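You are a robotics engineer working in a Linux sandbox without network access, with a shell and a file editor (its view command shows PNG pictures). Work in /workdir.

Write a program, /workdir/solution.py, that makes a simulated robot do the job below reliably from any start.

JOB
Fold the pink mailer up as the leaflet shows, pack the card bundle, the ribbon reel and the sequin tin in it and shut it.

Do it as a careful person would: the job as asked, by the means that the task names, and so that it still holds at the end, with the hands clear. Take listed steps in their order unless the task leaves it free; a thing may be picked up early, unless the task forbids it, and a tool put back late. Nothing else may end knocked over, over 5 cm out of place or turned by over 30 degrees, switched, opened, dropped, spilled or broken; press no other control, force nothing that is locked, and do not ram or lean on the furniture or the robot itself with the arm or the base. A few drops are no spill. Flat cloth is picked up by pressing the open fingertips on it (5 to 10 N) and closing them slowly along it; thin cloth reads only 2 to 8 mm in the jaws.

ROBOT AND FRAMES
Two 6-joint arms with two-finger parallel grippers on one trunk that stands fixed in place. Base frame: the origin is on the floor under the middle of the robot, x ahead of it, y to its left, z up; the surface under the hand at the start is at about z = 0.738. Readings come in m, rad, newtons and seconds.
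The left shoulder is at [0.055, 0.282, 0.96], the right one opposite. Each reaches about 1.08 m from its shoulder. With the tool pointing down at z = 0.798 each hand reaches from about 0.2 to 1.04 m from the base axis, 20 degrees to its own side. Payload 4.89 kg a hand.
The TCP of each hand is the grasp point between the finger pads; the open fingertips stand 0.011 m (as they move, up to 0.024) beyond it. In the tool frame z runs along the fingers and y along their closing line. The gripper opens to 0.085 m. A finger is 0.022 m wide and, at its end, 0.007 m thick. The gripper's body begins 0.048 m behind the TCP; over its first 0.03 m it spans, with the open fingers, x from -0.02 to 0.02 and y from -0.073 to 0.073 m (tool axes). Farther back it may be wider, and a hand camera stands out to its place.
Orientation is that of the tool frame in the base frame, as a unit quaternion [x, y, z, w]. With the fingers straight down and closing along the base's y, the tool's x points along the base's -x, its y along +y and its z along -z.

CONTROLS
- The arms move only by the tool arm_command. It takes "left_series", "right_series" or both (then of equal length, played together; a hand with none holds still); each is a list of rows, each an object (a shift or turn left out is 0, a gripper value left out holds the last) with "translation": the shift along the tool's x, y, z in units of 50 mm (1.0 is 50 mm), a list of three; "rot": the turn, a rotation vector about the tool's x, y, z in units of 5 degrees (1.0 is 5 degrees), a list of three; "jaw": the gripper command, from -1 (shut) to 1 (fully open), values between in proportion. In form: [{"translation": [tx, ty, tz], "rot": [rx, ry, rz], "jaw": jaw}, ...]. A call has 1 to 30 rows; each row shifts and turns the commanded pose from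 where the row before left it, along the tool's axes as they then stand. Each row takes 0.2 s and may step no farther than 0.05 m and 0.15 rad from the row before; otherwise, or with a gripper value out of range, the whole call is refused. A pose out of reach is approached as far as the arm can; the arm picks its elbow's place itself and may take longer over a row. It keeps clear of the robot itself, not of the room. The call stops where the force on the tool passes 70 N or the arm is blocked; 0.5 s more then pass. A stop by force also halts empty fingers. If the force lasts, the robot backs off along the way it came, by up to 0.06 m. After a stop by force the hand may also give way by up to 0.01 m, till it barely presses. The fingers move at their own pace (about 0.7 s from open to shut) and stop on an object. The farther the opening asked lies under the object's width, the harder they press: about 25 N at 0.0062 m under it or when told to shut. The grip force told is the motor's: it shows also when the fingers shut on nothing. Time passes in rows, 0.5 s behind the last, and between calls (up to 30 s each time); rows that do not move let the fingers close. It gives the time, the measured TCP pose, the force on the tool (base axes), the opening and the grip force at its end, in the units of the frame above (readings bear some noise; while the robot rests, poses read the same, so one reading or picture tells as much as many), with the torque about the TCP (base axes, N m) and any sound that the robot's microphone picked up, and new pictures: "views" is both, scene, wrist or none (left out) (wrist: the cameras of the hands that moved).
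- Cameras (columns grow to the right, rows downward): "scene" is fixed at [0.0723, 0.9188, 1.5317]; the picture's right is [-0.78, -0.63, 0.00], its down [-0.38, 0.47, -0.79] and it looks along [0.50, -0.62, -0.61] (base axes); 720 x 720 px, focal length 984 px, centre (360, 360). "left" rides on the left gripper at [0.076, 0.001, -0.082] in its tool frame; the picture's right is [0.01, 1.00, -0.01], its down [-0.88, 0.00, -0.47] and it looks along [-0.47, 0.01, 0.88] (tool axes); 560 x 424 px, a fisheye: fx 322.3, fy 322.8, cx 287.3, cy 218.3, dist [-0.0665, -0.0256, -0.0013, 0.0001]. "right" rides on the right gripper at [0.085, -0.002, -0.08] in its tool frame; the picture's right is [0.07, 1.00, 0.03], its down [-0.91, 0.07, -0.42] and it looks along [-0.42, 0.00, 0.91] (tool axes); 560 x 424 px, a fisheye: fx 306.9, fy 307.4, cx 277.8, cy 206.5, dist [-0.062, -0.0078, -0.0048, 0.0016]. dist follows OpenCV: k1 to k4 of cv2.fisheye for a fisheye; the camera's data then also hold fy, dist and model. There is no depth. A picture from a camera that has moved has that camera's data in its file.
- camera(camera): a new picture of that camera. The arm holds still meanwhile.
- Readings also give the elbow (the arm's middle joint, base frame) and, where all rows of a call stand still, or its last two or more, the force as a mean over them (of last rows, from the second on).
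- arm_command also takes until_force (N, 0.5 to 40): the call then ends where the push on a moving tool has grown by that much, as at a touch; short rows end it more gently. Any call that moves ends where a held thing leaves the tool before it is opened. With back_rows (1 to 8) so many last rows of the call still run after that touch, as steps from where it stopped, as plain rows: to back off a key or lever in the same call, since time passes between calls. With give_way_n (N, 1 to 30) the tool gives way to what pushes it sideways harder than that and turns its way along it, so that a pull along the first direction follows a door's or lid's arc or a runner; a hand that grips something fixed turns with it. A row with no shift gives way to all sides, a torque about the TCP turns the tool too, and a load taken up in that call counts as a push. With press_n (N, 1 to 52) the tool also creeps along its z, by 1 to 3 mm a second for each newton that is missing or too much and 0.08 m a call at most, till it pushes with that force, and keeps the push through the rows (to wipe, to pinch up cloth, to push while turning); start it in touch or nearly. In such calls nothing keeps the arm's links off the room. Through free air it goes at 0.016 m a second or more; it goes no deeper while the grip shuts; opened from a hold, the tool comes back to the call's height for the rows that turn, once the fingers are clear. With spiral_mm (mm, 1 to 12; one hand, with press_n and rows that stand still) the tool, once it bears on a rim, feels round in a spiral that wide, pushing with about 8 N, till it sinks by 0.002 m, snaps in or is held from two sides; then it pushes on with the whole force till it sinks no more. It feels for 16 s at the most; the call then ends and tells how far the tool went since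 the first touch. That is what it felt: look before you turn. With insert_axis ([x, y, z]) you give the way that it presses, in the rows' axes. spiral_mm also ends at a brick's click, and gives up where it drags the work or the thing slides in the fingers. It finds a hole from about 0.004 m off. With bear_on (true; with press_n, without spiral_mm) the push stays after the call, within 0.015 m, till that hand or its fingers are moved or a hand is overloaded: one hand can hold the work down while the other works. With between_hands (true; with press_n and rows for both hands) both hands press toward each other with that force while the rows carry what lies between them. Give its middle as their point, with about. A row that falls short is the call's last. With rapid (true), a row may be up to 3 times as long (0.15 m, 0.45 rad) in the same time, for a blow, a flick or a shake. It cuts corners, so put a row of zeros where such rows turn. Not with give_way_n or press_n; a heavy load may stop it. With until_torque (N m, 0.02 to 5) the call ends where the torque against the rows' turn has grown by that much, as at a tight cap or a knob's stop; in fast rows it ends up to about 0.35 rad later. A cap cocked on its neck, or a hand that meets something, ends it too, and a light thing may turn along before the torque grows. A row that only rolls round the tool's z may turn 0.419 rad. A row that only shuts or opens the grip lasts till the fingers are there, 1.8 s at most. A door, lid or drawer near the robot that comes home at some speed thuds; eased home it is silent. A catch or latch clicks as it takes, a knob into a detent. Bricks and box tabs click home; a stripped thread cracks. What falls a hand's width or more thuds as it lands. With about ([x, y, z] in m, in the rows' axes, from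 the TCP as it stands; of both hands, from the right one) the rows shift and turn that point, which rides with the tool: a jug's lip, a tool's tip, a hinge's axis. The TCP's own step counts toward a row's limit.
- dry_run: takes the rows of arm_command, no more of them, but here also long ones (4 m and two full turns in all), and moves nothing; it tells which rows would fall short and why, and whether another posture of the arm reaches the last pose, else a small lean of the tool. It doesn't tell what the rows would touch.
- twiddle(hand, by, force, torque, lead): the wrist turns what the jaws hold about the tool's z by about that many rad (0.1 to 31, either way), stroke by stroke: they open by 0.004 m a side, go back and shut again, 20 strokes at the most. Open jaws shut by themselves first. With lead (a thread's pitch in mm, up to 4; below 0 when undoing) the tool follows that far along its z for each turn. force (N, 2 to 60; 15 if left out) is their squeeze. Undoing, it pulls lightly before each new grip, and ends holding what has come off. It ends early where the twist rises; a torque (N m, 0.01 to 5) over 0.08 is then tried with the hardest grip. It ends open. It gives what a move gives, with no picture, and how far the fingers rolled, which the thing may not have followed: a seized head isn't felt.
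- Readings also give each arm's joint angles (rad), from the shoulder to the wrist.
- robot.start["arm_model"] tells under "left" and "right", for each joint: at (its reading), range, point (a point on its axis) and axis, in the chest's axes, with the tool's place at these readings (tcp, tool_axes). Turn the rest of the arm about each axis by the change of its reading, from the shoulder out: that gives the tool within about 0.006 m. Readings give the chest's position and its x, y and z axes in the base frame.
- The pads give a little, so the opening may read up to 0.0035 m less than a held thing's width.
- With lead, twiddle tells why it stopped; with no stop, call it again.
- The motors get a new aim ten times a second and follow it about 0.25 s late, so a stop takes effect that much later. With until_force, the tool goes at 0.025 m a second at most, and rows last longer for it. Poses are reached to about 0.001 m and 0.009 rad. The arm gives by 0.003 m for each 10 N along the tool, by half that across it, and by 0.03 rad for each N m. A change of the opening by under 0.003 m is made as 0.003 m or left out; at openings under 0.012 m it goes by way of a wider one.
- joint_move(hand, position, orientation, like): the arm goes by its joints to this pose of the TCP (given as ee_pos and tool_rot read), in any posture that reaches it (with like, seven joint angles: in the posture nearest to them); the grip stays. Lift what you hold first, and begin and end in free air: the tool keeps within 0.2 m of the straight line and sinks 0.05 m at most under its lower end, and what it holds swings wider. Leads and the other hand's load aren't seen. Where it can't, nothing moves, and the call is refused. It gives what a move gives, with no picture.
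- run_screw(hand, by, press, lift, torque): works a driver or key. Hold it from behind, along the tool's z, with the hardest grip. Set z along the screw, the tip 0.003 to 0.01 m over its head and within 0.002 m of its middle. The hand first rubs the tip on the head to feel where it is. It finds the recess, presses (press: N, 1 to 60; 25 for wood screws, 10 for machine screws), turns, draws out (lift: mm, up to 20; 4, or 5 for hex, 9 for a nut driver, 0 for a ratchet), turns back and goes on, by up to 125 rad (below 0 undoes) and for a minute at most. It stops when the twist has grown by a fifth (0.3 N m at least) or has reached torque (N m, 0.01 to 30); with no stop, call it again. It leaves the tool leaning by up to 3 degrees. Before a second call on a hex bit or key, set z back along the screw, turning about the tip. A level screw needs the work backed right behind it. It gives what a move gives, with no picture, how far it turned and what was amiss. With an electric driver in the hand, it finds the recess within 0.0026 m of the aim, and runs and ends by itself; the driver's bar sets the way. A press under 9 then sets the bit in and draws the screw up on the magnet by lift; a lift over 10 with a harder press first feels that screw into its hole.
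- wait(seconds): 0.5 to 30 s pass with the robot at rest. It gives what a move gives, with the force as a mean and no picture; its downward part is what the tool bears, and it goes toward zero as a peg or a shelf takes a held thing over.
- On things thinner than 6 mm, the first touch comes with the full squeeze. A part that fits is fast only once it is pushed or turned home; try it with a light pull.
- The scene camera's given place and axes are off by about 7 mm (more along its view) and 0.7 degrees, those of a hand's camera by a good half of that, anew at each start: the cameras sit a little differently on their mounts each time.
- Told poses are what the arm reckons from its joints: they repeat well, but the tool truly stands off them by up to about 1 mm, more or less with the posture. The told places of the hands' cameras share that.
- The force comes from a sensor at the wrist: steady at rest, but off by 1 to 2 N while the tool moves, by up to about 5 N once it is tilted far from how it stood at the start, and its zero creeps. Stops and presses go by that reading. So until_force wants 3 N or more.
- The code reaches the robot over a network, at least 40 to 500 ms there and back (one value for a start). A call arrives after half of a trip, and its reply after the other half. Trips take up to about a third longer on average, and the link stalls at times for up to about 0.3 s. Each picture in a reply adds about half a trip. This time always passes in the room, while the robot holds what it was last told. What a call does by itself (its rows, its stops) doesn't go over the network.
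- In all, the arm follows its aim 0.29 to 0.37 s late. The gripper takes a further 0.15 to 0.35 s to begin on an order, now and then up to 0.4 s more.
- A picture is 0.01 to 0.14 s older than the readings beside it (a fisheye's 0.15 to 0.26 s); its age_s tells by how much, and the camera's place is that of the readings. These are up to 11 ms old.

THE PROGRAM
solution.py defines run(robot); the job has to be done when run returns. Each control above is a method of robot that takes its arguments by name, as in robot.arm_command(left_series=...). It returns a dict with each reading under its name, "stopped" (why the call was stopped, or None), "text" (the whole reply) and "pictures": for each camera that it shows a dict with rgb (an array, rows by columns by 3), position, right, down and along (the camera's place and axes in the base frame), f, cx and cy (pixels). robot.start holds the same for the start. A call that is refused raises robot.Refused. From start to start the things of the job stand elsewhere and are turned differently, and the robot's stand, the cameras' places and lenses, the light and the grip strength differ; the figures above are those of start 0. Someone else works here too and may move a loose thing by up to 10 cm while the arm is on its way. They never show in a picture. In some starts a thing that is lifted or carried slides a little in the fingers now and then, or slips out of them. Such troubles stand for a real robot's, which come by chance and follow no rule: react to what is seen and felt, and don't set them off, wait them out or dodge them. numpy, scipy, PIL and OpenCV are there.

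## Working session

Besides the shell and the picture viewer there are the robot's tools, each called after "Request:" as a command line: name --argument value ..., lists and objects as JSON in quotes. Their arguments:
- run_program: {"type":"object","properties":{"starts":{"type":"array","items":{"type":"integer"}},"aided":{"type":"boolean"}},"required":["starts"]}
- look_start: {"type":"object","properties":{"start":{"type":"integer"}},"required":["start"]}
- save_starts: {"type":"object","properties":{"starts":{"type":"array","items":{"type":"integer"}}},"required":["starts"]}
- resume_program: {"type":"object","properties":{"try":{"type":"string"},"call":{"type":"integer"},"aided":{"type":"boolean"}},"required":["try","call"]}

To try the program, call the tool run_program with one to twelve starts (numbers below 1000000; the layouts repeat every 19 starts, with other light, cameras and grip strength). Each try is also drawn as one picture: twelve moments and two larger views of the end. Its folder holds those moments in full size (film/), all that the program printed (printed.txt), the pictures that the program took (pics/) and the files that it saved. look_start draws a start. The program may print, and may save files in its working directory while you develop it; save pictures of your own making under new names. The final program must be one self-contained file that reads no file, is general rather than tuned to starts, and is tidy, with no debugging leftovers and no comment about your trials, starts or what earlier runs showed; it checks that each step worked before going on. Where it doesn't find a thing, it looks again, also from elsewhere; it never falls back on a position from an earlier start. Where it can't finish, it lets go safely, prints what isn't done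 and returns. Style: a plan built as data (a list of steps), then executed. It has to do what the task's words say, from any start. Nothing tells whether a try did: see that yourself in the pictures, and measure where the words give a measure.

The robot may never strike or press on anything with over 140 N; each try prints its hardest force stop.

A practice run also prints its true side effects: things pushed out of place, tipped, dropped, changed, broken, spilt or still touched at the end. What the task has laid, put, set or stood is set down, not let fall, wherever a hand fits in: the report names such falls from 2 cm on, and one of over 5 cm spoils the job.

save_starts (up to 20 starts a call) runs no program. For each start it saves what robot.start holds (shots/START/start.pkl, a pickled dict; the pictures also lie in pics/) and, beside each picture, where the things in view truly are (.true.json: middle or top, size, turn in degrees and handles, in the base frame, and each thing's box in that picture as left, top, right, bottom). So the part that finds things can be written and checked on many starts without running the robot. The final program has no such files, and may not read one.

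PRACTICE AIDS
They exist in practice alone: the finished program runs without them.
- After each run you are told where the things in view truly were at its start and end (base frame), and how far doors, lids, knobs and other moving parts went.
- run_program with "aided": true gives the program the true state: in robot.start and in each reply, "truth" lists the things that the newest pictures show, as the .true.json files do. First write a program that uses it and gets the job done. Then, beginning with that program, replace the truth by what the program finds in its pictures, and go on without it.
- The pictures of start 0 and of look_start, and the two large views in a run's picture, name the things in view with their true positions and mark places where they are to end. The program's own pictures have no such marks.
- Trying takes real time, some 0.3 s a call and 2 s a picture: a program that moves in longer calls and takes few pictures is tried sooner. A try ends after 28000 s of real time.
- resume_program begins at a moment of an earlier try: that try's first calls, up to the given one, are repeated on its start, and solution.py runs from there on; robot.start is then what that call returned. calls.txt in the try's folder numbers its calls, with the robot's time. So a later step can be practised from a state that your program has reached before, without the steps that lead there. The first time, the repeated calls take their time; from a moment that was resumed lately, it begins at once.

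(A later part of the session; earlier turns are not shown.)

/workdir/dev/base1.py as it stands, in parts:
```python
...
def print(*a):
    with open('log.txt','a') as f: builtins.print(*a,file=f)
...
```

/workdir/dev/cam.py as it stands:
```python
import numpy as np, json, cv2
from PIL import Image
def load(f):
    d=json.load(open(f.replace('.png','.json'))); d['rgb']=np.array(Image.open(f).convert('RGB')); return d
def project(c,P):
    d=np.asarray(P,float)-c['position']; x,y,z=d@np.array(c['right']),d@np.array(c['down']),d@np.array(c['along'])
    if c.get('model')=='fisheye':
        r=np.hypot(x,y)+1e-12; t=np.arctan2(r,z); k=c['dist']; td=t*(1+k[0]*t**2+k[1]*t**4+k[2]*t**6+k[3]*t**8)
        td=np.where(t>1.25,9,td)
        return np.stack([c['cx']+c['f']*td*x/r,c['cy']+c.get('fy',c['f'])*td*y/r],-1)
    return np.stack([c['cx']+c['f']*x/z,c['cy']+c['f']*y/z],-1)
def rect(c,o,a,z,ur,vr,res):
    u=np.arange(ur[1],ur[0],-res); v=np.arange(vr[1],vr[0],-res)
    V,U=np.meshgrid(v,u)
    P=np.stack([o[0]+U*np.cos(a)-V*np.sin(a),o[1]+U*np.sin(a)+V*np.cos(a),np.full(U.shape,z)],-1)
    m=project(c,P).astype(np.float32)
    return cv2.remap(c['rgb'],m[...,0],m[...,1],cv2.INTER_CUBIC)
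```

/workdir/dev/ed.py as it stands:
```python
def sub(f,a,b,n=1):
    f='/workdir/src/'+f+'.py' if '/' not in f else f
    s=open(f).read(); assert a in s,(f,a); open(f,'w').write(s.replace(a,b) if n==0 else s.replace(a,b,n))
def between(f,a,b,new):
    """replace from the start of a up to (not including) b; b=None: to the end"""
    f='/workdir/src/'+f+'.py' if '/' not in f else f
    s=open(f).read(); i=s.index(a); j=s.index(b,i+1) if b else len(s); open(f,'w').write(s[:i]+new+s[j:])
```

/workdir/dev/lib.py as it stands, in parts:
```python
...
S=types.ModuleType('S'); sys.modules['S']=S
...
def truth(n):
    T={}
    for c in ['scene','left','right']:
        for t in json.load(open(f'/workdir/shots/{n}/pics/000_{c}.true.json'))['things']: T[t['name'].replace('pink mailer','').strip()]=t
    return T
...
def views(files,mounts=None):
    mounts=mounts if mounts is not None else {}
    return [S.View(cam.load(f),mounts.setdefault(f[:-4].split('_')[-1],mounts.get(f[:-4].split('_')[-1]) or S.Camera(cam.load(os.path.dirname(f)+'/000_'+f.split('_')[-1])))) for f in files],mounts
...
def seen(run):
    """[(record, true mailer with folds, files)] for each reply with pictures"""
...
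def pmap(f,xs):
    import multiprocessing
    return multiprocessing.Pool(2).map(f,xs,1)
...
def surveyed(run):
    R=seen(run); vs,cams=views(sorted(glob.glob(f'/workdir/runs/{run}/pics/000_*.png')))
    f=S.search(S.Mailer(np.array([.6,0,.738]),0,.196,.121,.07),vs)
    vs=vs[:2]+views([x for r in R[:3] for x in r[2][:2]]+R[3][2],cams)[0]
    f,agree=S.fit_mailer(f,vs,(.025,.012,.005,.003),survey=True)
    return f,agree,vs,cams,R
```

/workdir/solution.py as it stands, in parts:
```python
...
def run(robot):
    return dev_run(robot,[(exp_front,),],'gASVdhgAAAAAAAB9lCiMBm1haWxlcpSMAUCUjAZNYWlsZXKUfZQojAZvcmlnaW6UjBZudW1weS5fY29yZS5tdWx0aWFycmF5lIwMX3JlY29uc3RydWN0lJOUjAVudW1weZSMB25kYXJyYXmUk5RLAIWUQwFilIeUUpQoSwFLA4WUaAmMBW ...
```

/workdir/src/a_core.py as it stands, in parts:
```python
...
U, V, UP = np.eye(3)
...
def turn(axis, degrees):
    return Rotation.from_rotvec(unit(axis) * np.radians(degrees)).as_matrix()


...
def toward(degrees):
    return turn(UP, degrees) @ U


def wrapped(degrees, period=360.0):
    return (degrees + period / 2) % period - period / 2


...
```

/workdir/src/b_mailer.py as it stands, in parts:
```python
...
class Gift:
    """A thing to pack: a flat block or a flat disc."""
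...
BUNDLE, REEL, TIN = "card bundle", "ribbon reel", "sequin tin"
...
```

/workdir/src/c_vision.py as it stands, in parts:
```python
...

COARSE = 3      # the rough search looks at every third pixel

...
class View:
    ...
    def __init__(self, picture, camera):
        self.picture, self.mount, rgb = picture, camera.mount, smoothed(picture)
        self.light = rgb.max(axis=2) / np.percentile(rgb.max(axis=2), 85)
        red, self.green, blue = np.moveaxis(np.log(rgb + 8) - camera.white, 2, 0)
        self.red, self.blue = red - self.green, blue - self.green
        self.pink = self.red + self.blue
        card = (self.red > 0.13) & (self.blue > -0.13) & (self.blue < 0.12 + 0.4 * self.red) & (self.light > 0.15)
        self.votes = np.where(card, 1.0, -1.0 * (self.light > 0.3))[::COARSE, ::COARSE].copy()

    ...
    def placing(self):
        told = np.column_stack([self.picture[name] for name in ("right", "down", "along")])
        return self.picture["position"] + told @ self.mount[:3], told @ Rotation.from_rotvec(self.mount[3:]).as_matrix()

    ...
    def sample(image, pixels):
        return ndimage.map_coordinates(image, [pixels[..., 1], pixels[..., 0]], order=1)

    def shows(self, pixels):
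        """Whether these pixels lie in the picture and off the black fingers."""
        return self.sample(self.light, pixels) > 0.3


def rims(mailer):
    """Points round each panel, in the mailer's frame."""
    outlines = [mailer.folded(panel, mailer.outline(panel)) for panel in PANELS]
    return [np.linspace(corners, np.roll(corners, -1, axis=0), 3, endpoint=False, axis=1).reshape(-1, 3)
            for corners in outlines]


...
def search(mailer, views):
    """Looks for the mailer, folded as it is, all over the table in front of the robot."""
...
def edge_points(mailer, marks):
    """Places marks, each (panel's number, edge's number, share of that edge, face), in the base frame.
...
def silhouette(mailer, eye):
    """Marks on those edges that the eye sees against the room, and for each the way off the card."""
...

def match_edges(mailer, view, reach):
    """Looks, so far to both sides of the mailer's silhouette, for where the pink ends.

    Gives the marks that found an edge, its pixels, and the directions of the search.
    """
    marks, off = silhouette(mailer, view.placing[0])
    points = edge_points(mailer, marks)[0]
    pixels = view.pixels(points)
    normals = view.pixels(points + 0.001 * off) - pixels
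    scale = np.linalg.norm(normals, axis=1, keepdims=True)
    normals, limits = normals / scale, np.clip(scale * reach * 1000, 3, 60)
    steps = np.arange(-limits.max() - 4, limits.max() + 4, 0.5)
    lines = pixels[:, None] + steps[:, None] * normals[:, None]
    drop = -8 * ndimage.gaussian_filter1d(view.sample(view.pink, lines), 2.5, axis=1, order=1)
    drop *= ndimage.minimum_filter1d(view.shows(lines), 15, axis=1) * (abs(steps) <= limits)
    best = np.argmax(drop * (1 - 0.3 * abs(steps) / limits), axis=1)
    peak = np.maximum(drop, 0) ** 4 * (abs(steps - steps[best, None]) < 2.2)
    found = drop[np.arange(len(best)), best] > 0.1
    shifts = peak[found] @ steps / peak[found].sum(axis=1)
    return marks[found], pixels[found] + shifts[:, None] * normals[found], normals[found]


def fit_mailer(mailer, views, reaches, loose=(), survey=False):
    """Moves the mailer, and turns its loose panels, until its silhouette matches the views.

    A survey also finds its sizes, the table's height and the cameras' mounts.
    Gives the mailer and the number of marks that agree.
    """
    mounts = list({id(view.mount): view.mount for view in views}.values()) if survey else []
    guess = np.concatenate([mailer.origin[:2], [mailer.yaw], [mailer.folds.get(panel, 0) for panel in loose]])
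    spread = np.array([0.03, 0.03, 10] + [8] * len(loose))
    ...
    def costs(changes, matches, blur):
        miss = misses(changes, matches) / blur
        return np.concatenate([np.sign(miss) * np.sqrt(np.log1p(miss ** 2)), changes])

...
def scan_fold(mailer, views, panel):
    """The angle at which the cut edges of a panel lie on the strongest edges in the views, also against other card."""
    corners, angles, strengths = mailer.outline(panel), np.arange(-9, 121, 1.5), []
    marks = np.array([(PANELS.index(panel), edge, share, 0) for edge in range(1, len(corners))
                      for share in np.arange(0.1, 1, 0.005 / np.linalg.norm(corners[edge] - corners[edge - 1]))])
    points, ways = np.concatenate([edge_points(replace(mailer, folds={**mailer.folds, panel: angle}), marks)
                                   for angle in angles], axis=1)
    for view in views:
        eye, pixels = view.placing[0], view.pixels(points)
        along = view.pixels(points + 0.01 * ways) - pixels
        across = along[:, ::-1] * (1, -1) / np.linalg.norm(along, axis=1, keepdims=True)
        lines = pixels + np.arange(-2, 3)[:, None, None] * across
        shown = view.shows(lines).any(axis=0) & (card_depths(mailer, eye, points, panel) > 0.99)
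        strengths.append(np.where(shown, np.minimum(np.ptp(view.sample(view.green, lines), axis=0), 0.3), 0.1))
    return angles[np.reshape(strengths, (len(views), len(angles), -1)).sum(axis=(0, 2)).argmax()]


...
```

```bash
cd /workdir && cat > /tmp/e.py <<'EOF'
import sys; sys.path.insert(0,'dev')
from ed import *
between('c_vision','def match_edges','def fit_mailer','''def find_drops(view, image, points, off, reach, darkest):
    """Looks, so far to both sides of an outline, for where an image falls off, away from what is darker than darkest.

    Gives which points found an edge, its pixels, and the directions of the search.
    """
    pixels = view.pixels(points)
    normals = view.pixels(points + 0.001 * off) - pixels
    scale = np.linalg.norm(normals, axis=1, keepdims=True) + 1e-9
    normals, limits = normals / scale, np.clip(scale * reach * 1000, 3, 60)
    steps = np.arange(-limits.max() - 4, limits.max() + 4, 0.5)
    lines = pixels[:, None] + steps[:, None] * normals[:, None]
    drop = -8 * ndimage.gaussian_filter1d(view.sample(image, lines), 2.5, axis=1, order=1)
    drop *= ndimage.minimum_filter1d(view.sample(view.light, lines) > darkest, 15, axis=1) * (abs(steps) <= limits)
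    best = np.argmax(drop * (1 - 0.3 * abs(steps) / limits), axis=1)
    peak = np.maximum(drop, 0) ** 4 * (abs(steps - steps[best, None]) < 2.2)
    found = drop[np.arange(len(best)), best] > 0.1
    shifts = peak[found] @ steps / peak[found].sum(axis=1)
    return found, pixels[found] + shifts[:, None] * normals[found], normals[found]


def match_edges(mailer, view, reach):
    """As find_drops, for where the pink ends round the mailer. The points are told by their marks."""
    marks, off = silhouette(mailer, view.placing[0])
    found, pixels, normals = find_drops(view, view.pink, edge_points(mailer, marks)[0], off, reach, BLACK)
    return marks[found], pixels, normals


def softened(misses):
    """Misses for a least-squares fit, with the large ones counting less."""
    return np.sign(misses) * np.sqrt(np.log1p(misses ** 2))


''')
sub('c_vision','''        miss = misses(changes, matches) / blur
        return np.concatenate([np.sign(miss) * np.sqrt(np.log1p(miss ** 2)), changes])''','''        return np.concatenate([softened(misses(changes, matches) / blur), changes])''')
between('c_vision','\n    def shows','\n\ndef rims','')
sub('c_vision','view.shows(lines).any(axis=0)','(view.sample(view.light, lines).max(axis=0) > BLACK)')
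sub('c_vision','(self.light > 0.3)','(self.light > BLACK)')
sub('c_vision','COARSE = 3 ',"BLACK = 0.3     # the robot's fingers are darker than this share of the table's light\nCOARSE = 3 ")
open('src/c_visiongifts.py','w').write('''

CELL = 0.002    # the grid on which the table is searched for gifts
USUAL_SIZE = {BUNDLE: (0.085, 0.055), REEL: (0.05, 0.05), TIN: (0.046, 0.046)}


def zones(name, yaw):
    """How a gift looks from above: (colour, cells round its middle, share of them that has that colour)."""
    x, y = np.mgrid[-30:31, -30:31] * CELL
    radius, (along, across) = np.hypot(x, y), np.tensordot(turn(UP, -yaw)[:2, :2], [x, y], 1)
    strip, frame = abs(across) < 0.02, abs(np.maximum(abs(along) - 0.05, abs(across) - 0.035)) < 0.003
    return {
        TIN: [("teal", radius < 0.02, 0.7), ("not teal", abs(radius - 0.033) < 0.004, 0.9)],
        REEL: [("dark", radius < 0.003, 1), ("pale", abs(radius - 0.014) < 0.006, 0.9)],
        BUNDLE: [("pink", strip & (abs(along - 0.028) < 0.008), 1), ("pink", strip & (abs(along + 0.028) < 0.008), 1),
                 ("pale", strip & (abs(along) < 0.011), 0.9), ("not pink", frame, 0.9)],
    }[name]


def colours(view, grid):
    """Which points of a level grid show in each of the colours that tell the gifts apart."""
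    pixels = view.pixels(grid)
    red, green, blue, light = (view.sample(image, pixels) for image in (view.red, view.green, view.blue, view.light))
    shade = cv2.blur(cv2.dilate(green, np.ones((15, 15))), (5, 5)) - green
    teal, pink = (red < -0.25) & (abs(blue) < 0.22), (red > 0.12) & (red + blue > 0.08) & (blue < red) & (light > BLACK)
    pale = (abs(red) < 0.14) & (abs(blue + 0.1) < 0.13) & (shade < 0.22) & (light > 0.5)
    return {"teal": teal, "not teal": ~teal, "pink": pink, "not pink": ~pink, "pale": pale, "dark": shade > 0.35}


def spot_gifts(names, views, low, high):
    """Those of the named gifts that two of the views show between two corners at the height of their tops."""
    grid = np.stack(np.meshgrid(*(np.arange(low[axis], high[axis], CELL) for axis in (0, 1)), low[2], indexing="ij"), -1)[:, :, 0]
    maps, gifts = [colours(view, grid) for view in views], {}

    def likeness(seen, name, yaw):
        return np.prod([np.minimum(cv2.filter2D(np.float32(seen[colour]), -1, cells / cells.sum()) / share, 1.05)
                        for colour, cells, share in zones(name, yaw)], axis=0)

    for name in names:
        yaws = range(0, 180, 15) if name == BUNDLE else [0]
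        each = np.array([[cv2.blur(cv2.dilate(likeness(seen, name, yaw), np.ones((5, 5))), (5, 5)) for yaw in yaws] for seen in maps])
        scores = np.sort(each, axis=0)[-2:].mean(axis=0) + 0.1 * each.mean(axis=0)
        turned, row, column = np.unravel_index(scores.argmax(), scores.shape)
        gifts[name] = Gift(name, grid[row, column], *USUAL_SIZE[name], yaws[turned] if name == BUNDLE else None)
        gifts[name].score = scores.max(); scores[:, max(0,row-20):row+20, max(0,column-20):column+20] = 0; gifts[name].second = scores.max()
    return gifts


def gift_outline(gift):
    """Points on the edge of a disc's top, or of the bundle's pink panes, and the way off it at each."""
    if gift.yaw is None:
        off = np.array([toward(angle) for angle in range(0, 360, 6)])
        return gift.top + off * gift.width / 2, off
    half = np.array([gift.length / 2 - 0.003, gift.width / 2 - 0.003, 0])
    quarter = [((1, share, 0), U) for share in np.linspace(0.1, 0.8, 7)] + [((share, 1, 0), V) for share in np.linspace(0.55, 0.9, 6)]
    points, off = np.concatenate([np.array(quarter) * (*signs, 0) for signs in product((-1, 1), repeat=2)]).swapaxes(0, 1)
    return gift.top + points * half @ turn(UP, gift.yaw).T, off @ turn(UP, gift.yaw).T


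def fit_gift(gift, view, reaches, doubt):
    """Moves a gift, and changes its size by about doubt, till its outline matches a view. Gives None if it does not."""
    image = {BUNDLE: view.blue, REEL: view.green / 2 - view.blue, TIN: view.green / 2 - view.red}[gift.name]

    def built(changes):
        x, y, yaw, length, width = changes * (0.01, 0.01, 15, 1.5 * doubt, doubt)
        return replace(gift, top=gift.top + (x, y, 0), length=gift.length + length, width=gift.width + width,
                       yaw=None if gift.yaw is None else gift.yaw + yaw)

    def misses(changes, found, pixels, normals):
        return ((view.pixels(gift_outline(built(changes))[0][found]) - pixels) * normals).sum(axis=1)

    def costs(changes, match, blur):
        return np.concatenate([softened(misses(changes, *match) / blur), changes])

    changes = np.zeros(5)
    for reach in reaches:
        match = find_drops(view, image, *gift_outline(built(changes)), reach, 0)
        changes = least_squares(costs, changes, args=(match, 600 * reach), max_nfev=20).x
    gift=built(changes); changes*=0; gift.n=(abs(misses(changes, *match)) < 2).sum()
    return gift
''')
EOF
python3 /tmp/e.py; cat > dev/t_gifts.py <<'EOF'
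import sys,time; sys.path.insert(0,'/workdir/dev')
from lib import *
N=(S.BUNDLE,S.REEL,S.TIN)
def err(g,t): return [*np.round((g.top-t['centre'])[:2]*1000,1).tolist(),*([round(S.wrapped(g.yaw-t['yaw'],180)),round(1000*(g.length-t['size'][0]),1)] if g.yaw is not None else []),round(1000*(g.width-t['size'][1]),1)]
def one(run):
    f,agree,vs,cams,R=surveyed(run); z=f.origin[2]+.023; t=time.time()
    G=S.spot_gifts(N,vs,np.array([.2,-.6,z]),np.array([1.1,.6,z])); T={**truth(int(run.split('start')[1])%19),**R[3][0]['T']}
    out=f'{run} {time.time()-t:.0f}s '+' '.join(f"{np.round(err(g,T[k])[:-1-(k==S.BUNDLE)])} {g.score:.2f}/{g.second:.2f}" for k,g in G.items())
    for r,m,files in R:
        if len(files)==1:
            v=views(files,cams)[0]; k=r['step'][6:-3]; g=S.spot_gifts([k],v,G[k].top-[.13,.13,0],G[k].top+.13)[k]; h=S.fit_gift(g,v[0],(.008,.004,.002),.003)
            out+=f"\n   {k} {np.round(err(g,r['T'][k])[:-1])} {g.score:.2f}/{g.second:.2f} fit {np.array(err(h,r['T'][k]))} n={h.n}"
    return out
print('\n'.join(pmap(one,sys.argv[1:] or [os.path.basename(d) for d in sorted(glob.glob('runs/04[46]_*'))]+['050_start20'])))
EOF
python3 dev/t_gifts.py
```

```text
multiprocessing.pool.RemoteTraceback: 
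"""
Traceback (most recent call last):
  File "/workdir/dev/t_gifts.py", line 11, in one
    v=views(files,cams)[0]; k=r['step'][6:-3]; g=S.spot_gifts([k],v,G[k].top-[.13,.13,0],G[k].top+.13)[k]; h=S.fit_gift(g,v[0],(.008,.004,.002),.003)
                                                                    ~^^^
KeyError: 'back_wal'
"""

The above exception was the direct cause of the following exception:

Traceback (most recent call last):
  File "/workdir/dev/t_gifts.py", line 14, in <module>
    print('\n'.join(pmap(one,sys.argv[1:] or [os.path.basename(d) for d in sorted(glob.glob('runs/04[46]_*'))]+['050_start20'])))
                    ~~~~^^^^^^^^^^^^^^^^^^^^^^^^^^^^^^^^^^^^^^^^^^^^^^^^^^^^^^^^^^^^^^^^^^^^^^^^^^^^^^^^^^^^^^^^^^^^^^^^^^^^^^^
  File "/workdir/dev/lib.py", line 58, in pmap
    return multiprocessing.Pool(2).map(f,xs,1)
           ~~~~~~~~~~~~~~~~~~~~~~~~~~~^^^^^^^^
KeyError: 'back_wal'
```

```bash
cd /workdir && wc -l src/*.py && cat src/a_core.py src/b_mailer.py
```

```text
  271 src/a_core.py
  168 src/b_mailer.py
  260 src/c_vision.py
   80 src/c_visiongifts.py
  102 src/d_moves.py
  259 src/e_fold.py
  113 src/f_pack.py
   90 src/g_lid.py
  106 src/g_place.py
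   25 src/h_plan.py
 1474 total
"""Folds a roll-end mailer from its flat blank, packs three gifts in it and shuts it."""
import re
from dataclasses import dataclass, field, replace
from itertools import product
from typing import NamedTuple, Optional

import cv2
import numpy as np
from scipy import ndimage
from scipy.optimize import least_squares
from scipy.spatial.transform import Rotation

# Lengths are in metres, forces in newtons and angles in degrees.
# The mailer's frame lies on the table under the middle of its floor: U points
# from the front wall to the back wall and V to the left. A side is +1 (left) or -1.
U, V, UP = np.eye(3)
LEFT, RIGHT = 1, -1
HAND = {LEFT: "left", RIGHT: "right"}

OPEN = 0.085            # widest opening of the jaws
PAD_HALF = 0.011        # half the width of a finger
PAD_THICK = 0.007       # thickness of a fingertip
HEEL = 0.032            # how far a finger's linkage stands out behind its pad
CAMERA = (0.08, 0, -0.08)    # about where a hand's camera sits in its tool frame
BOARD = 0.0025          # thickness of the card
NOTCH = 0.011           # radius of the thumb notch in the front wall
RIM = 0.0066            # width of the strip on top of a double side wall


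class Failed(Exception):
    """A step did not come out as it should."""


# ---------------------------------------------------------------- geometry

def unit(vector):
    vector = np.asarray(vector, float)
    return vector / np.linalg.norm(vector)


def turn(axis, degrees):
    return Rotation.from_rotvec(unit(axis) * np.radians(degrees)).as_matrix()


def heading(vector):
    return float(np.degrees(np.arctan2(vector[1], vector[0])))


def toward(degrees):
    return turn(UP, degrees) @ U


def wrapped(degrees, period=360.0):
    return (degrees + period / 2) % period - period / 2


def tool_axes(camera_side, lean_to=U, lean=0.0):
    """Fingers down, the camera on the given side, and the wrist leant over toward lean_to."""
    x = unit(camera_side)
    upright = np.column_stack([x, np.cross(-UP, x), -UP])
    return turn(np.cross(UP, lean_to), lean) @ upright


def tilt_and_heading(axes):
    """The rotation vector that leans upright fingers to these axes, and the heading of the camera before that."""
    tilt = Rotation.align_vectors([axes[:, 2]], [-UP])[0]
    return tilt.as_rotvec(), heading(tilt.inv().apply(axes[:, 0]))


def tip_length(opening):
    """How far the fingertips stand beyond the TCP at this opening."""
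    return np.sqrt(0.0575 ** 2 - (opening / 2 - 0.0056) ** 2) - 0.0331


class Pose(NamedTuple):
    """A place and axes of the TCP in the base frame, and the opening asked (None keeps it)."""
    at: np.ndarray
    axes: np.ndarray
    opening: Optional[float] = None

    def shifted(self, by):
        return self._replace(at=self.at + by)

    def backed(self, distance):
        return self.shifted(-distance * self.axes[:, 2])

    def opened(self, opening):
        return self._replace(opening=opening)


def tip_pose(point, axes, opening=0.0):
    """The pose that has the middle between the fingertips at this point."""
    return Pose(np.asarray(point, float) - axes[:, 2] * tip_length(opening), axes, opening)


# -------------------------------------------------------------------- arms

class Arms:
    """Plays paths of poses as rows of arm_command, and keeps track of the commanded poses."""

    WRIST, LINK, OFFSET = 0.242, 0.100, 0.133    # TCP to wrist, wrist link, sideways offset
    BONE = 0.41                                  # length of the upper arm and of the forearm
    FOLDED, STRETCHED = 0.20, 0.805              # usable distances from shoulder to forearm's end
    GIVE = 0.0004                                # how far the fingertips give sideways for each newton

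    def __init__(self, robot):
        self.robot = robot
        self.reply = robot.start
        self.clicks = 0
        self.aim = {side: self.pose(side) for side in HAND}
        self.home = dict(self.aim)
        chest = np.array(robot.start["chest position"])
        self.base = {side: chest + robot.start["arm_model"][name]["point"][0] for side, name in HAND.items()}

    def pose(self, side):
        name = HAND[side]
        return Pose(np.array(self.reply[name + "_ee_pos"]),
                    Rotation.from_quat(self.reply[name + "_tool_rot"]).as_matrix())

    def force(self, side):
        return np.array(self.reply[HAND[side] + "_ft_force"])

    def opening(self, side):
        return self.reply[HAND[side] + "_opening"]

    def tip(self, side):
        pose = self.pose(side)
        return pose.at + pose.axes[:, 2] * tip_length(self.opening(side))

    def homeward(self, side, point):
        """The level direction from a point to this arm's base."""
        return unit((self.base[side] - point) * [1, 1, 0])

    def posture(self, side, pose):
        """Where the wrist's middle and the forearm's end are with the hand at this pose, and how far it is rolled."""
        wrist = pose.at - self.WRIST * pose.axes[:, 2]
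        out = wrist - self.base[side]
        swing = np.degrees(np.arcsin(min(1.0, self.OFFSET / np.hypot(*out[:2]))))
        across = toward(heading(out) + side * swing + 90)
        link = -unit(np.cross(pose.axes[:, 2], across))
        return wrist, wrist + side * self.OFFSET * across + self.LINK * link, heading(link @ pose.axes)

    def slack(self, side, poses):
        """How much reach is to spare at the worst of these poses; below 0 it is out of reach."""
        spare = []
        for pose in poses:
            wrist, forearm, roll = self.posture(side, pose)
            span = np.linalg.norm(forearm - self.base[side])
            spare += [self.STRETCHED - span, span - self.FOLDED, (170 - abs(roll)) * 0.003,
                      np.hypot(*(wrist - self.base[side])[:2]) - self.FOLDED]
        return min(spare)

    def easiest(self, side, choices):
        """The first of these lists of poses that is well within reach, or else the one that comes nearest."""
        return max(choices, key=lambda poses: min(self.slack(side, poses), 0.02))

    def bulk(self, side, pose):
        """The middles and radii of balls that cover the hand and the forearm."""
        wrist, forearm, _ = self.posture(side, pose)
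        half = (forearm - self.base[side]) / 2
        rise = unit(np.cross(np.cross(half, UP), half)) * np.sqrt(max(0.0, self.BONE ** 2 - half @ half))
        finger = (pose.opening or 0.0) / 2
        hand = np.array([(0, 0, -0.1, 0.043), (0, 0, -0.16, 0.043), (*CAMERA, 0.03), (-0.045, 0, -0.12, 0.02)] + [
            (0, way * y, z, radius) for way in (-1, 1)
            for y, z, radius in ((finger + 0.003, 0.008, 0.012), (finger + 0.016, -0.035, 0.02), (0.047, -0.07, 0.02))])
        arm = np.vstack([np.linspace(wrist, forearm, 4), np.linspace(forearm, forearm - half + rise, 7)])
        return np.vstack([pose.at + hand[:, :3] @ pose.axes.T, arm]), np.append(hand[:, 3], np.full(len(arm), 0.055))

    def gap(self, poses):
        """How far apart the two arms are at {side: pose}."""
        (left, left_radii), (right, right_radii) = (self.bulk(side, poses[side]) for side in HAND)
        return (np.linalg.norm(left[:, None] - right, axis=2) - left_radii[:, None] - right_radii).min()

    def resync(self, *sides):
        for side in sides:
            self.aim[side] = self.pose(side)

    def _leg(self, side, start, goal):
        """The place, tilt and heading at the start, and their change, with the wrist rolling the way that it can."""
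        first, last = (np.hstack([pose.at, *tilt_and_heading(pose.axes)]) for pose in (start, goal))
        change, roll = last - first, self.posture(side, goal)[2] - self.posture(side, start)[2]
        change[6] = roll + wrapped(change[6] - roll)
        return first, change

    def steps(self, paths, step):
        """Cuts paths into one pose a row. The hands reach the poses of the same number together."""
        steps = {side: [self.aim[side]] for side in paths}
        for index in range(max(map(len, paths.values()))):
            goals = {side: path[min(index, len(path) - 1)] for side, path in paths.items()}
            legs = {side: self._leg(side, steps[side][-1], goal) for side, goal in goals.items()}
            count = 1 + int(max(max(np.linalg.norm(change[:3]) / step,
                                    (np.linalg.norm(change[3:6]) + np.radians(abs(change[6]))) / 0.148)
                                for _, change in legs.values()))
            for side, (first, change) in legs.items():
                for state in np.linspace(first, first + change, count + 1)[1:]:
                    axes = Rotation.from_rotvec(state[3:6]).as_matrix() @ tool_axes(toward(state[6]))
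                    steps[side].append(Pose(state[:3], axes, goals[side].opening))
        return {side: poses[1:] for side, poses in steps.items()}

    def _row(self, side, goal):
        at, axes, _ = self.aim[side]
        row = {"translation": (axes.T @ (goal.at - at) / 0.05).tolist(),
               "rot": (Rotation.from_matrix(axes.T @ goal.axes).as_rotvec(degrees=True) / 5).tolist()}
        if goal.opening is not None:
            row["jaw"] = float(np.clip(2 * goal.opening / OPEN - 1, -1, 1))
        self.aim[side] = goal.opened(None)
        return row

    def _take(self, reply):
        self.reply = reply
        self.clicks += reply["text"].count("click")

    def move(self, paths, step=0.045, rest=0, views=None, carrying=False, **options):
        """Moves the hands along {side: poses}, by at most step a row, and then rests for some rows.

        Gives True if until_force ended the move.
        """
        steps = {side: poses + (poses or [self.aim[side]])[-1:] * rest
                 for side, poses in self.steps(paths, step).items()}
        total = max(map(len, steps.values()))
        for first in range(0, total, 30):
            series = {HAND[side] + "_series": [self._row(side, pose) for pose in poses[first:first + 30]]
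                      for side, poses in steps.items()}
            if views and first + 30 >= total:
                series["views"] = views
            self._take(self.robot.arm_command(**series, **options))
            stopped = self.reply["stopped"] or ("out of reach" in self.reply["text"] and "a pose was out of reach")
            if not stopped:
                continue
            self.resync(*HAND)
            if "until_force" in options and "as much as was asked" in stopped:
                return True
            if carrying or "left the tool" not in stopped:
                raise Failed(stopped)
            # Card that only lay against both fingers has come off them: go on.
            done = first + int(re.search(r"row (\d+)", stopped + " row 1").group(1)) - 1
            remaining = {side: poses[min(done, total - 1):] for side, poses in steps.items()}
            return self.move(remaining, step * 1.01, 0, views, **options)
        return False

    def travel(self, paths, **options):
        """A move that ends in free air, where the readings tell the commanded poses anew."""
        self.move(paths, **options)
        self.resync(*paths)

    def feel(self, side, shift, force, step=0.002):
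        """Moves a hand straight until it touches; gives whether it did."""
        return self.move({side: [self.aim[side].shifted(shift)]}, step=step, until_force=force)

    def press(self, side, way, force, path, step, **options):
        """Plays a path while the hand keeps up a push in the given direction."""
        self.move({side: path}, step=step, press_n=force, insert_axis=(self.aim[side].axes.T @ way).tolist(), **options)

    def bear_down(self, side, force):
        """Presses a hand straight down from just over the work, and leaves it pressing."""
        idle, path = self.force(side), []
        for _ in range(4):
            self.press(side, -UP, force, path, 0.002, rest=4, bear_on=True)
            self.resync(side)
            felt = self.force(side) - idle
            if felt[2] > 0.7 * force and np.hypot(*felt[:2]) < 0.1 * force:
                return
            path = [self.aim[side].shifted(felt * [1, 1, 0] * self.GIVE)]
        if felt[2] < 0.7 * force:
            raise Failed("the holding hand found nothing to press on")

    def set_jaws(self, side, opening):
        self.move({side: [self.aim[side].opened(opening)]})

    def wait(self, seconds):
        self._take(self.robot.wait(seconds=seconds))


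# ------------------------------------------------------------------ mailer

@dataclass
class Mailer:
    """The mailer as rigid panels on hinges. A point is named by where it lies in the flat blank."""
    origin: np.ndarray      # on the table, under the middle of the floor
    yaw: float
    length: float           # of the floor, along V
    width: float            # of the floor, along U
    height: float
    folds: dict = field(default_factory=dict)    # {panel: angle of its crease}

    @property
    def axes(self):
        return turn(UP, self.yaw)

    @property
    def ear_line(self):
        return self.length / 2 - 0.0032

    @property
    def ear_length(self):
        return 0.462 * self.width

    @property
    def roll_line(self):
        return self.length / 2 + self.height - 0.0005

    @property
    def side_end(self):
        return self.roll_line + RIM + self.height - 0.0015

    @property
    def lid_line(self):
        return self.width / 2 + self.height - 0.0005

    @property
    def tuck_line(self):
        return self.lid_line + self.width - 0.003

    @property
    def tuck_length(self):
        return self.height - 0.006

    @property
    def wing_line(self):
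        return self.length / 2 - 0.0108

    @property
    def wing_depth(self):
        return self.height - 0.01

    @property
    def top(self):
        """The height of the highest corner."""
        return max(self.folded(panel, self.outline(panel))[:, 2].max() for panel in PANELS)

    def hinge(self, panel):
        """A panel's parent, a point of its crease and the way it runs from there. A panel is (kind, side)."""
        kind, side = panel
        return {
            "front": (None, -self.width / 2 * U, -U),
            "back": (None, self.width / 2 * U, U),
            "lid": (BACK, self.lid_line * U, U),
            "tuck": (LID, self.tuck_line * U, U),
            "wing": (LID, side * self.wing_line * V, side * V),
            "front ear": (FRONT, side * self.ear_line * V, side * V),
            "back ear": (BACK, side * self.ear_line * V, side * V),
            "outer": (None, side * self.length / 2 * V, side * V),
            "rim": (("outer", side), side * self.roll_line * V, side * V),
            "inner": (("rim", side), side * (self.roll_line + RIM) * V, side * V),
        }[kind]

    def outline(self, panel):
        """The corners of a panel, or for None of the floor, in the flat blank."""
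        kind, side = panel or ("floor", 0)
        wall, height, width, ear, wing = self.width / 2, self.height, self.width, self.ear_length, self.wing_depth
        quarter = np.radians([0, 22, 45, 68, 90])
        ear_shape = [(wall + 0.002, 0), (wall + 0.003, ear), (wall + height - 0.018, ear),
                     (wall + height - 0.0045, 0.55 * ear), (wall + height - 0.002, 0)]
        wing_shape = [(0.001, 0), (0.09 * width, 0.41 * wing), (0.24 * width, 0.74 * wing), (0.44 * width, wing),
                      (0.75 * width, wing), (width - 0.009, 0)]
        tuck_shape = [(0, 0), *zip(self.tuck_length - 0.014 * (1 - np.sin(quarter)), 0.014 * (np.cos(quarter) - 1))]
        half = np.array({
            "floor": [(-wall, self.length / 2), (wall, self.length / 2)],
            "front": [(-wall, self.ear_line), (-wall - height, self.ear_line)],
            "back": [(wall, self.ear_line), (self.lid_line, self.ear_line)],
            "lid": [(self.lid_line, self.wing_line), (self.tuck_line, self.wing_line)],
            "tuck": np.add(tuck_shape, (self.tuck_line, self.wing_line - 0.005)),
            "wing": np.add(wing_shape, (self.lid_line, self.wing_line)),
            "front ear": np.add(ear_shape, (0, self.ear_line)) * (-1, 1),
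            "back ear": np.add(ear_shape, (0, self.ear_line)),
            "outer": [(wall + 0.001, self.length / 2), (wall + 0.001, self.roll_line)],
            "rim": [(wall - 0.001, self.roll_line), (wall - 0.001, self.roll_line + RIM)],
            "inner": [(wall - 0.003, self.roll_line + RIM), (wall - 0.0057, self.side_end)],
        }[kind])
        if not side:
            half = np.vstack([half, half[::-1] * (1, -1)])
        elif kind in ("outer", "rim", "inner"):
            half = np.vstack([half, half[::-1] * (-1, 1)])
        return np.column_stack([half * (1, side or 1), np.full(len(half), BOARD / 2)])

    def placing(self, panel, folds=None):
        """The turn and shift that take a panel from the flat blank to where these folds put it."""
        folds = {**self.folds, **(folds or {})}
        axes, shift = np.eye(3), np.zeros(3)
        while panel is not None:
            parent, point, outward = self.hinge(panel)
            if folds.get(panel):
                pivot = point + UP * BOARD / 2
                fold = turn(np.cross(outward, UP), folds[panel])
                axes, shift = fold @ axes, fold @ (shift - pivot) + pivot
            panel = parent
        return axes, shift

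    def folded(self, panel, points, folds=None):
        """Where points of a panel lie in the mailer's frame."""
        axes, shift = self.placing(panel, folds)
        return np.asarray(points, float) @ axes.T + shift

    def world(self, points):
        return self.origin + np.asarray(points, float) @ self.axes.T

    def local(self, points):
        return (np.asarray(points, float) - self.origin) @ self.axes

    def distances(self, points):
        """About how far these points of the base frame are from the card."""
        each = []
        for panel in PANELS:
            (axes, shift), corners = self.placing(panel), self.outline(panel)
            flat = (self.local(points) - shift) @ axes
            each.append(np.linalg.norm(flat - np.clip(flat, corners.min(axis=0), corners.max(axis=0)), axis=-1))
        return np.min(each, axis=0)

    def pose(self, point, axes, opening=0.0):
        """As tip_pose, for a point and axes in the mailer's frame."""
        return tip_pose(self.world(point), self.axes @ axes, opening)


FRONT, BACK, LID, TUCK = ("front", 0), ("back", 0), ("lid", 0), ("tuck", 0)
PANELS = [None, FRONT, BACK, LID, TUCK] + [
    (kind, side) for kind in ("wing", "front ear", "back ear", "outer", "rim", "inner") for side in HAND]


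@dataclass
class Gift:
    """A thing to pack: a flat block or a flat disc."""
    name: str
    top: np.ndarray         # the middle of its upper face
    length: float
    width: float
    yaw: Optional[float]    # of its length; None for a disc

    def distances(self, points):
        """How far these points of the base frame are from it."""
        offsets = (points - self.top) @ turn(UP, self.yaw or 0)
        if self.yaw is None:
            beyond = [np.hypot(offsets[:, 0], offsets[:, 1]) - self.width / 2]
        else:
            beyond = [abs(offsets[:, 0]) - self.length / 2, abs(offsets[:, 1]) - self.width / 2]
        return np.linalg.norm(np.maximum([*beyond, offsets[:, 2]], 0), axis=0)


BUNDLE, REEL, TIN = "card bundle", "ribbon reel", "sequin tin"
GIFT_HEIGHT = 0.017
```

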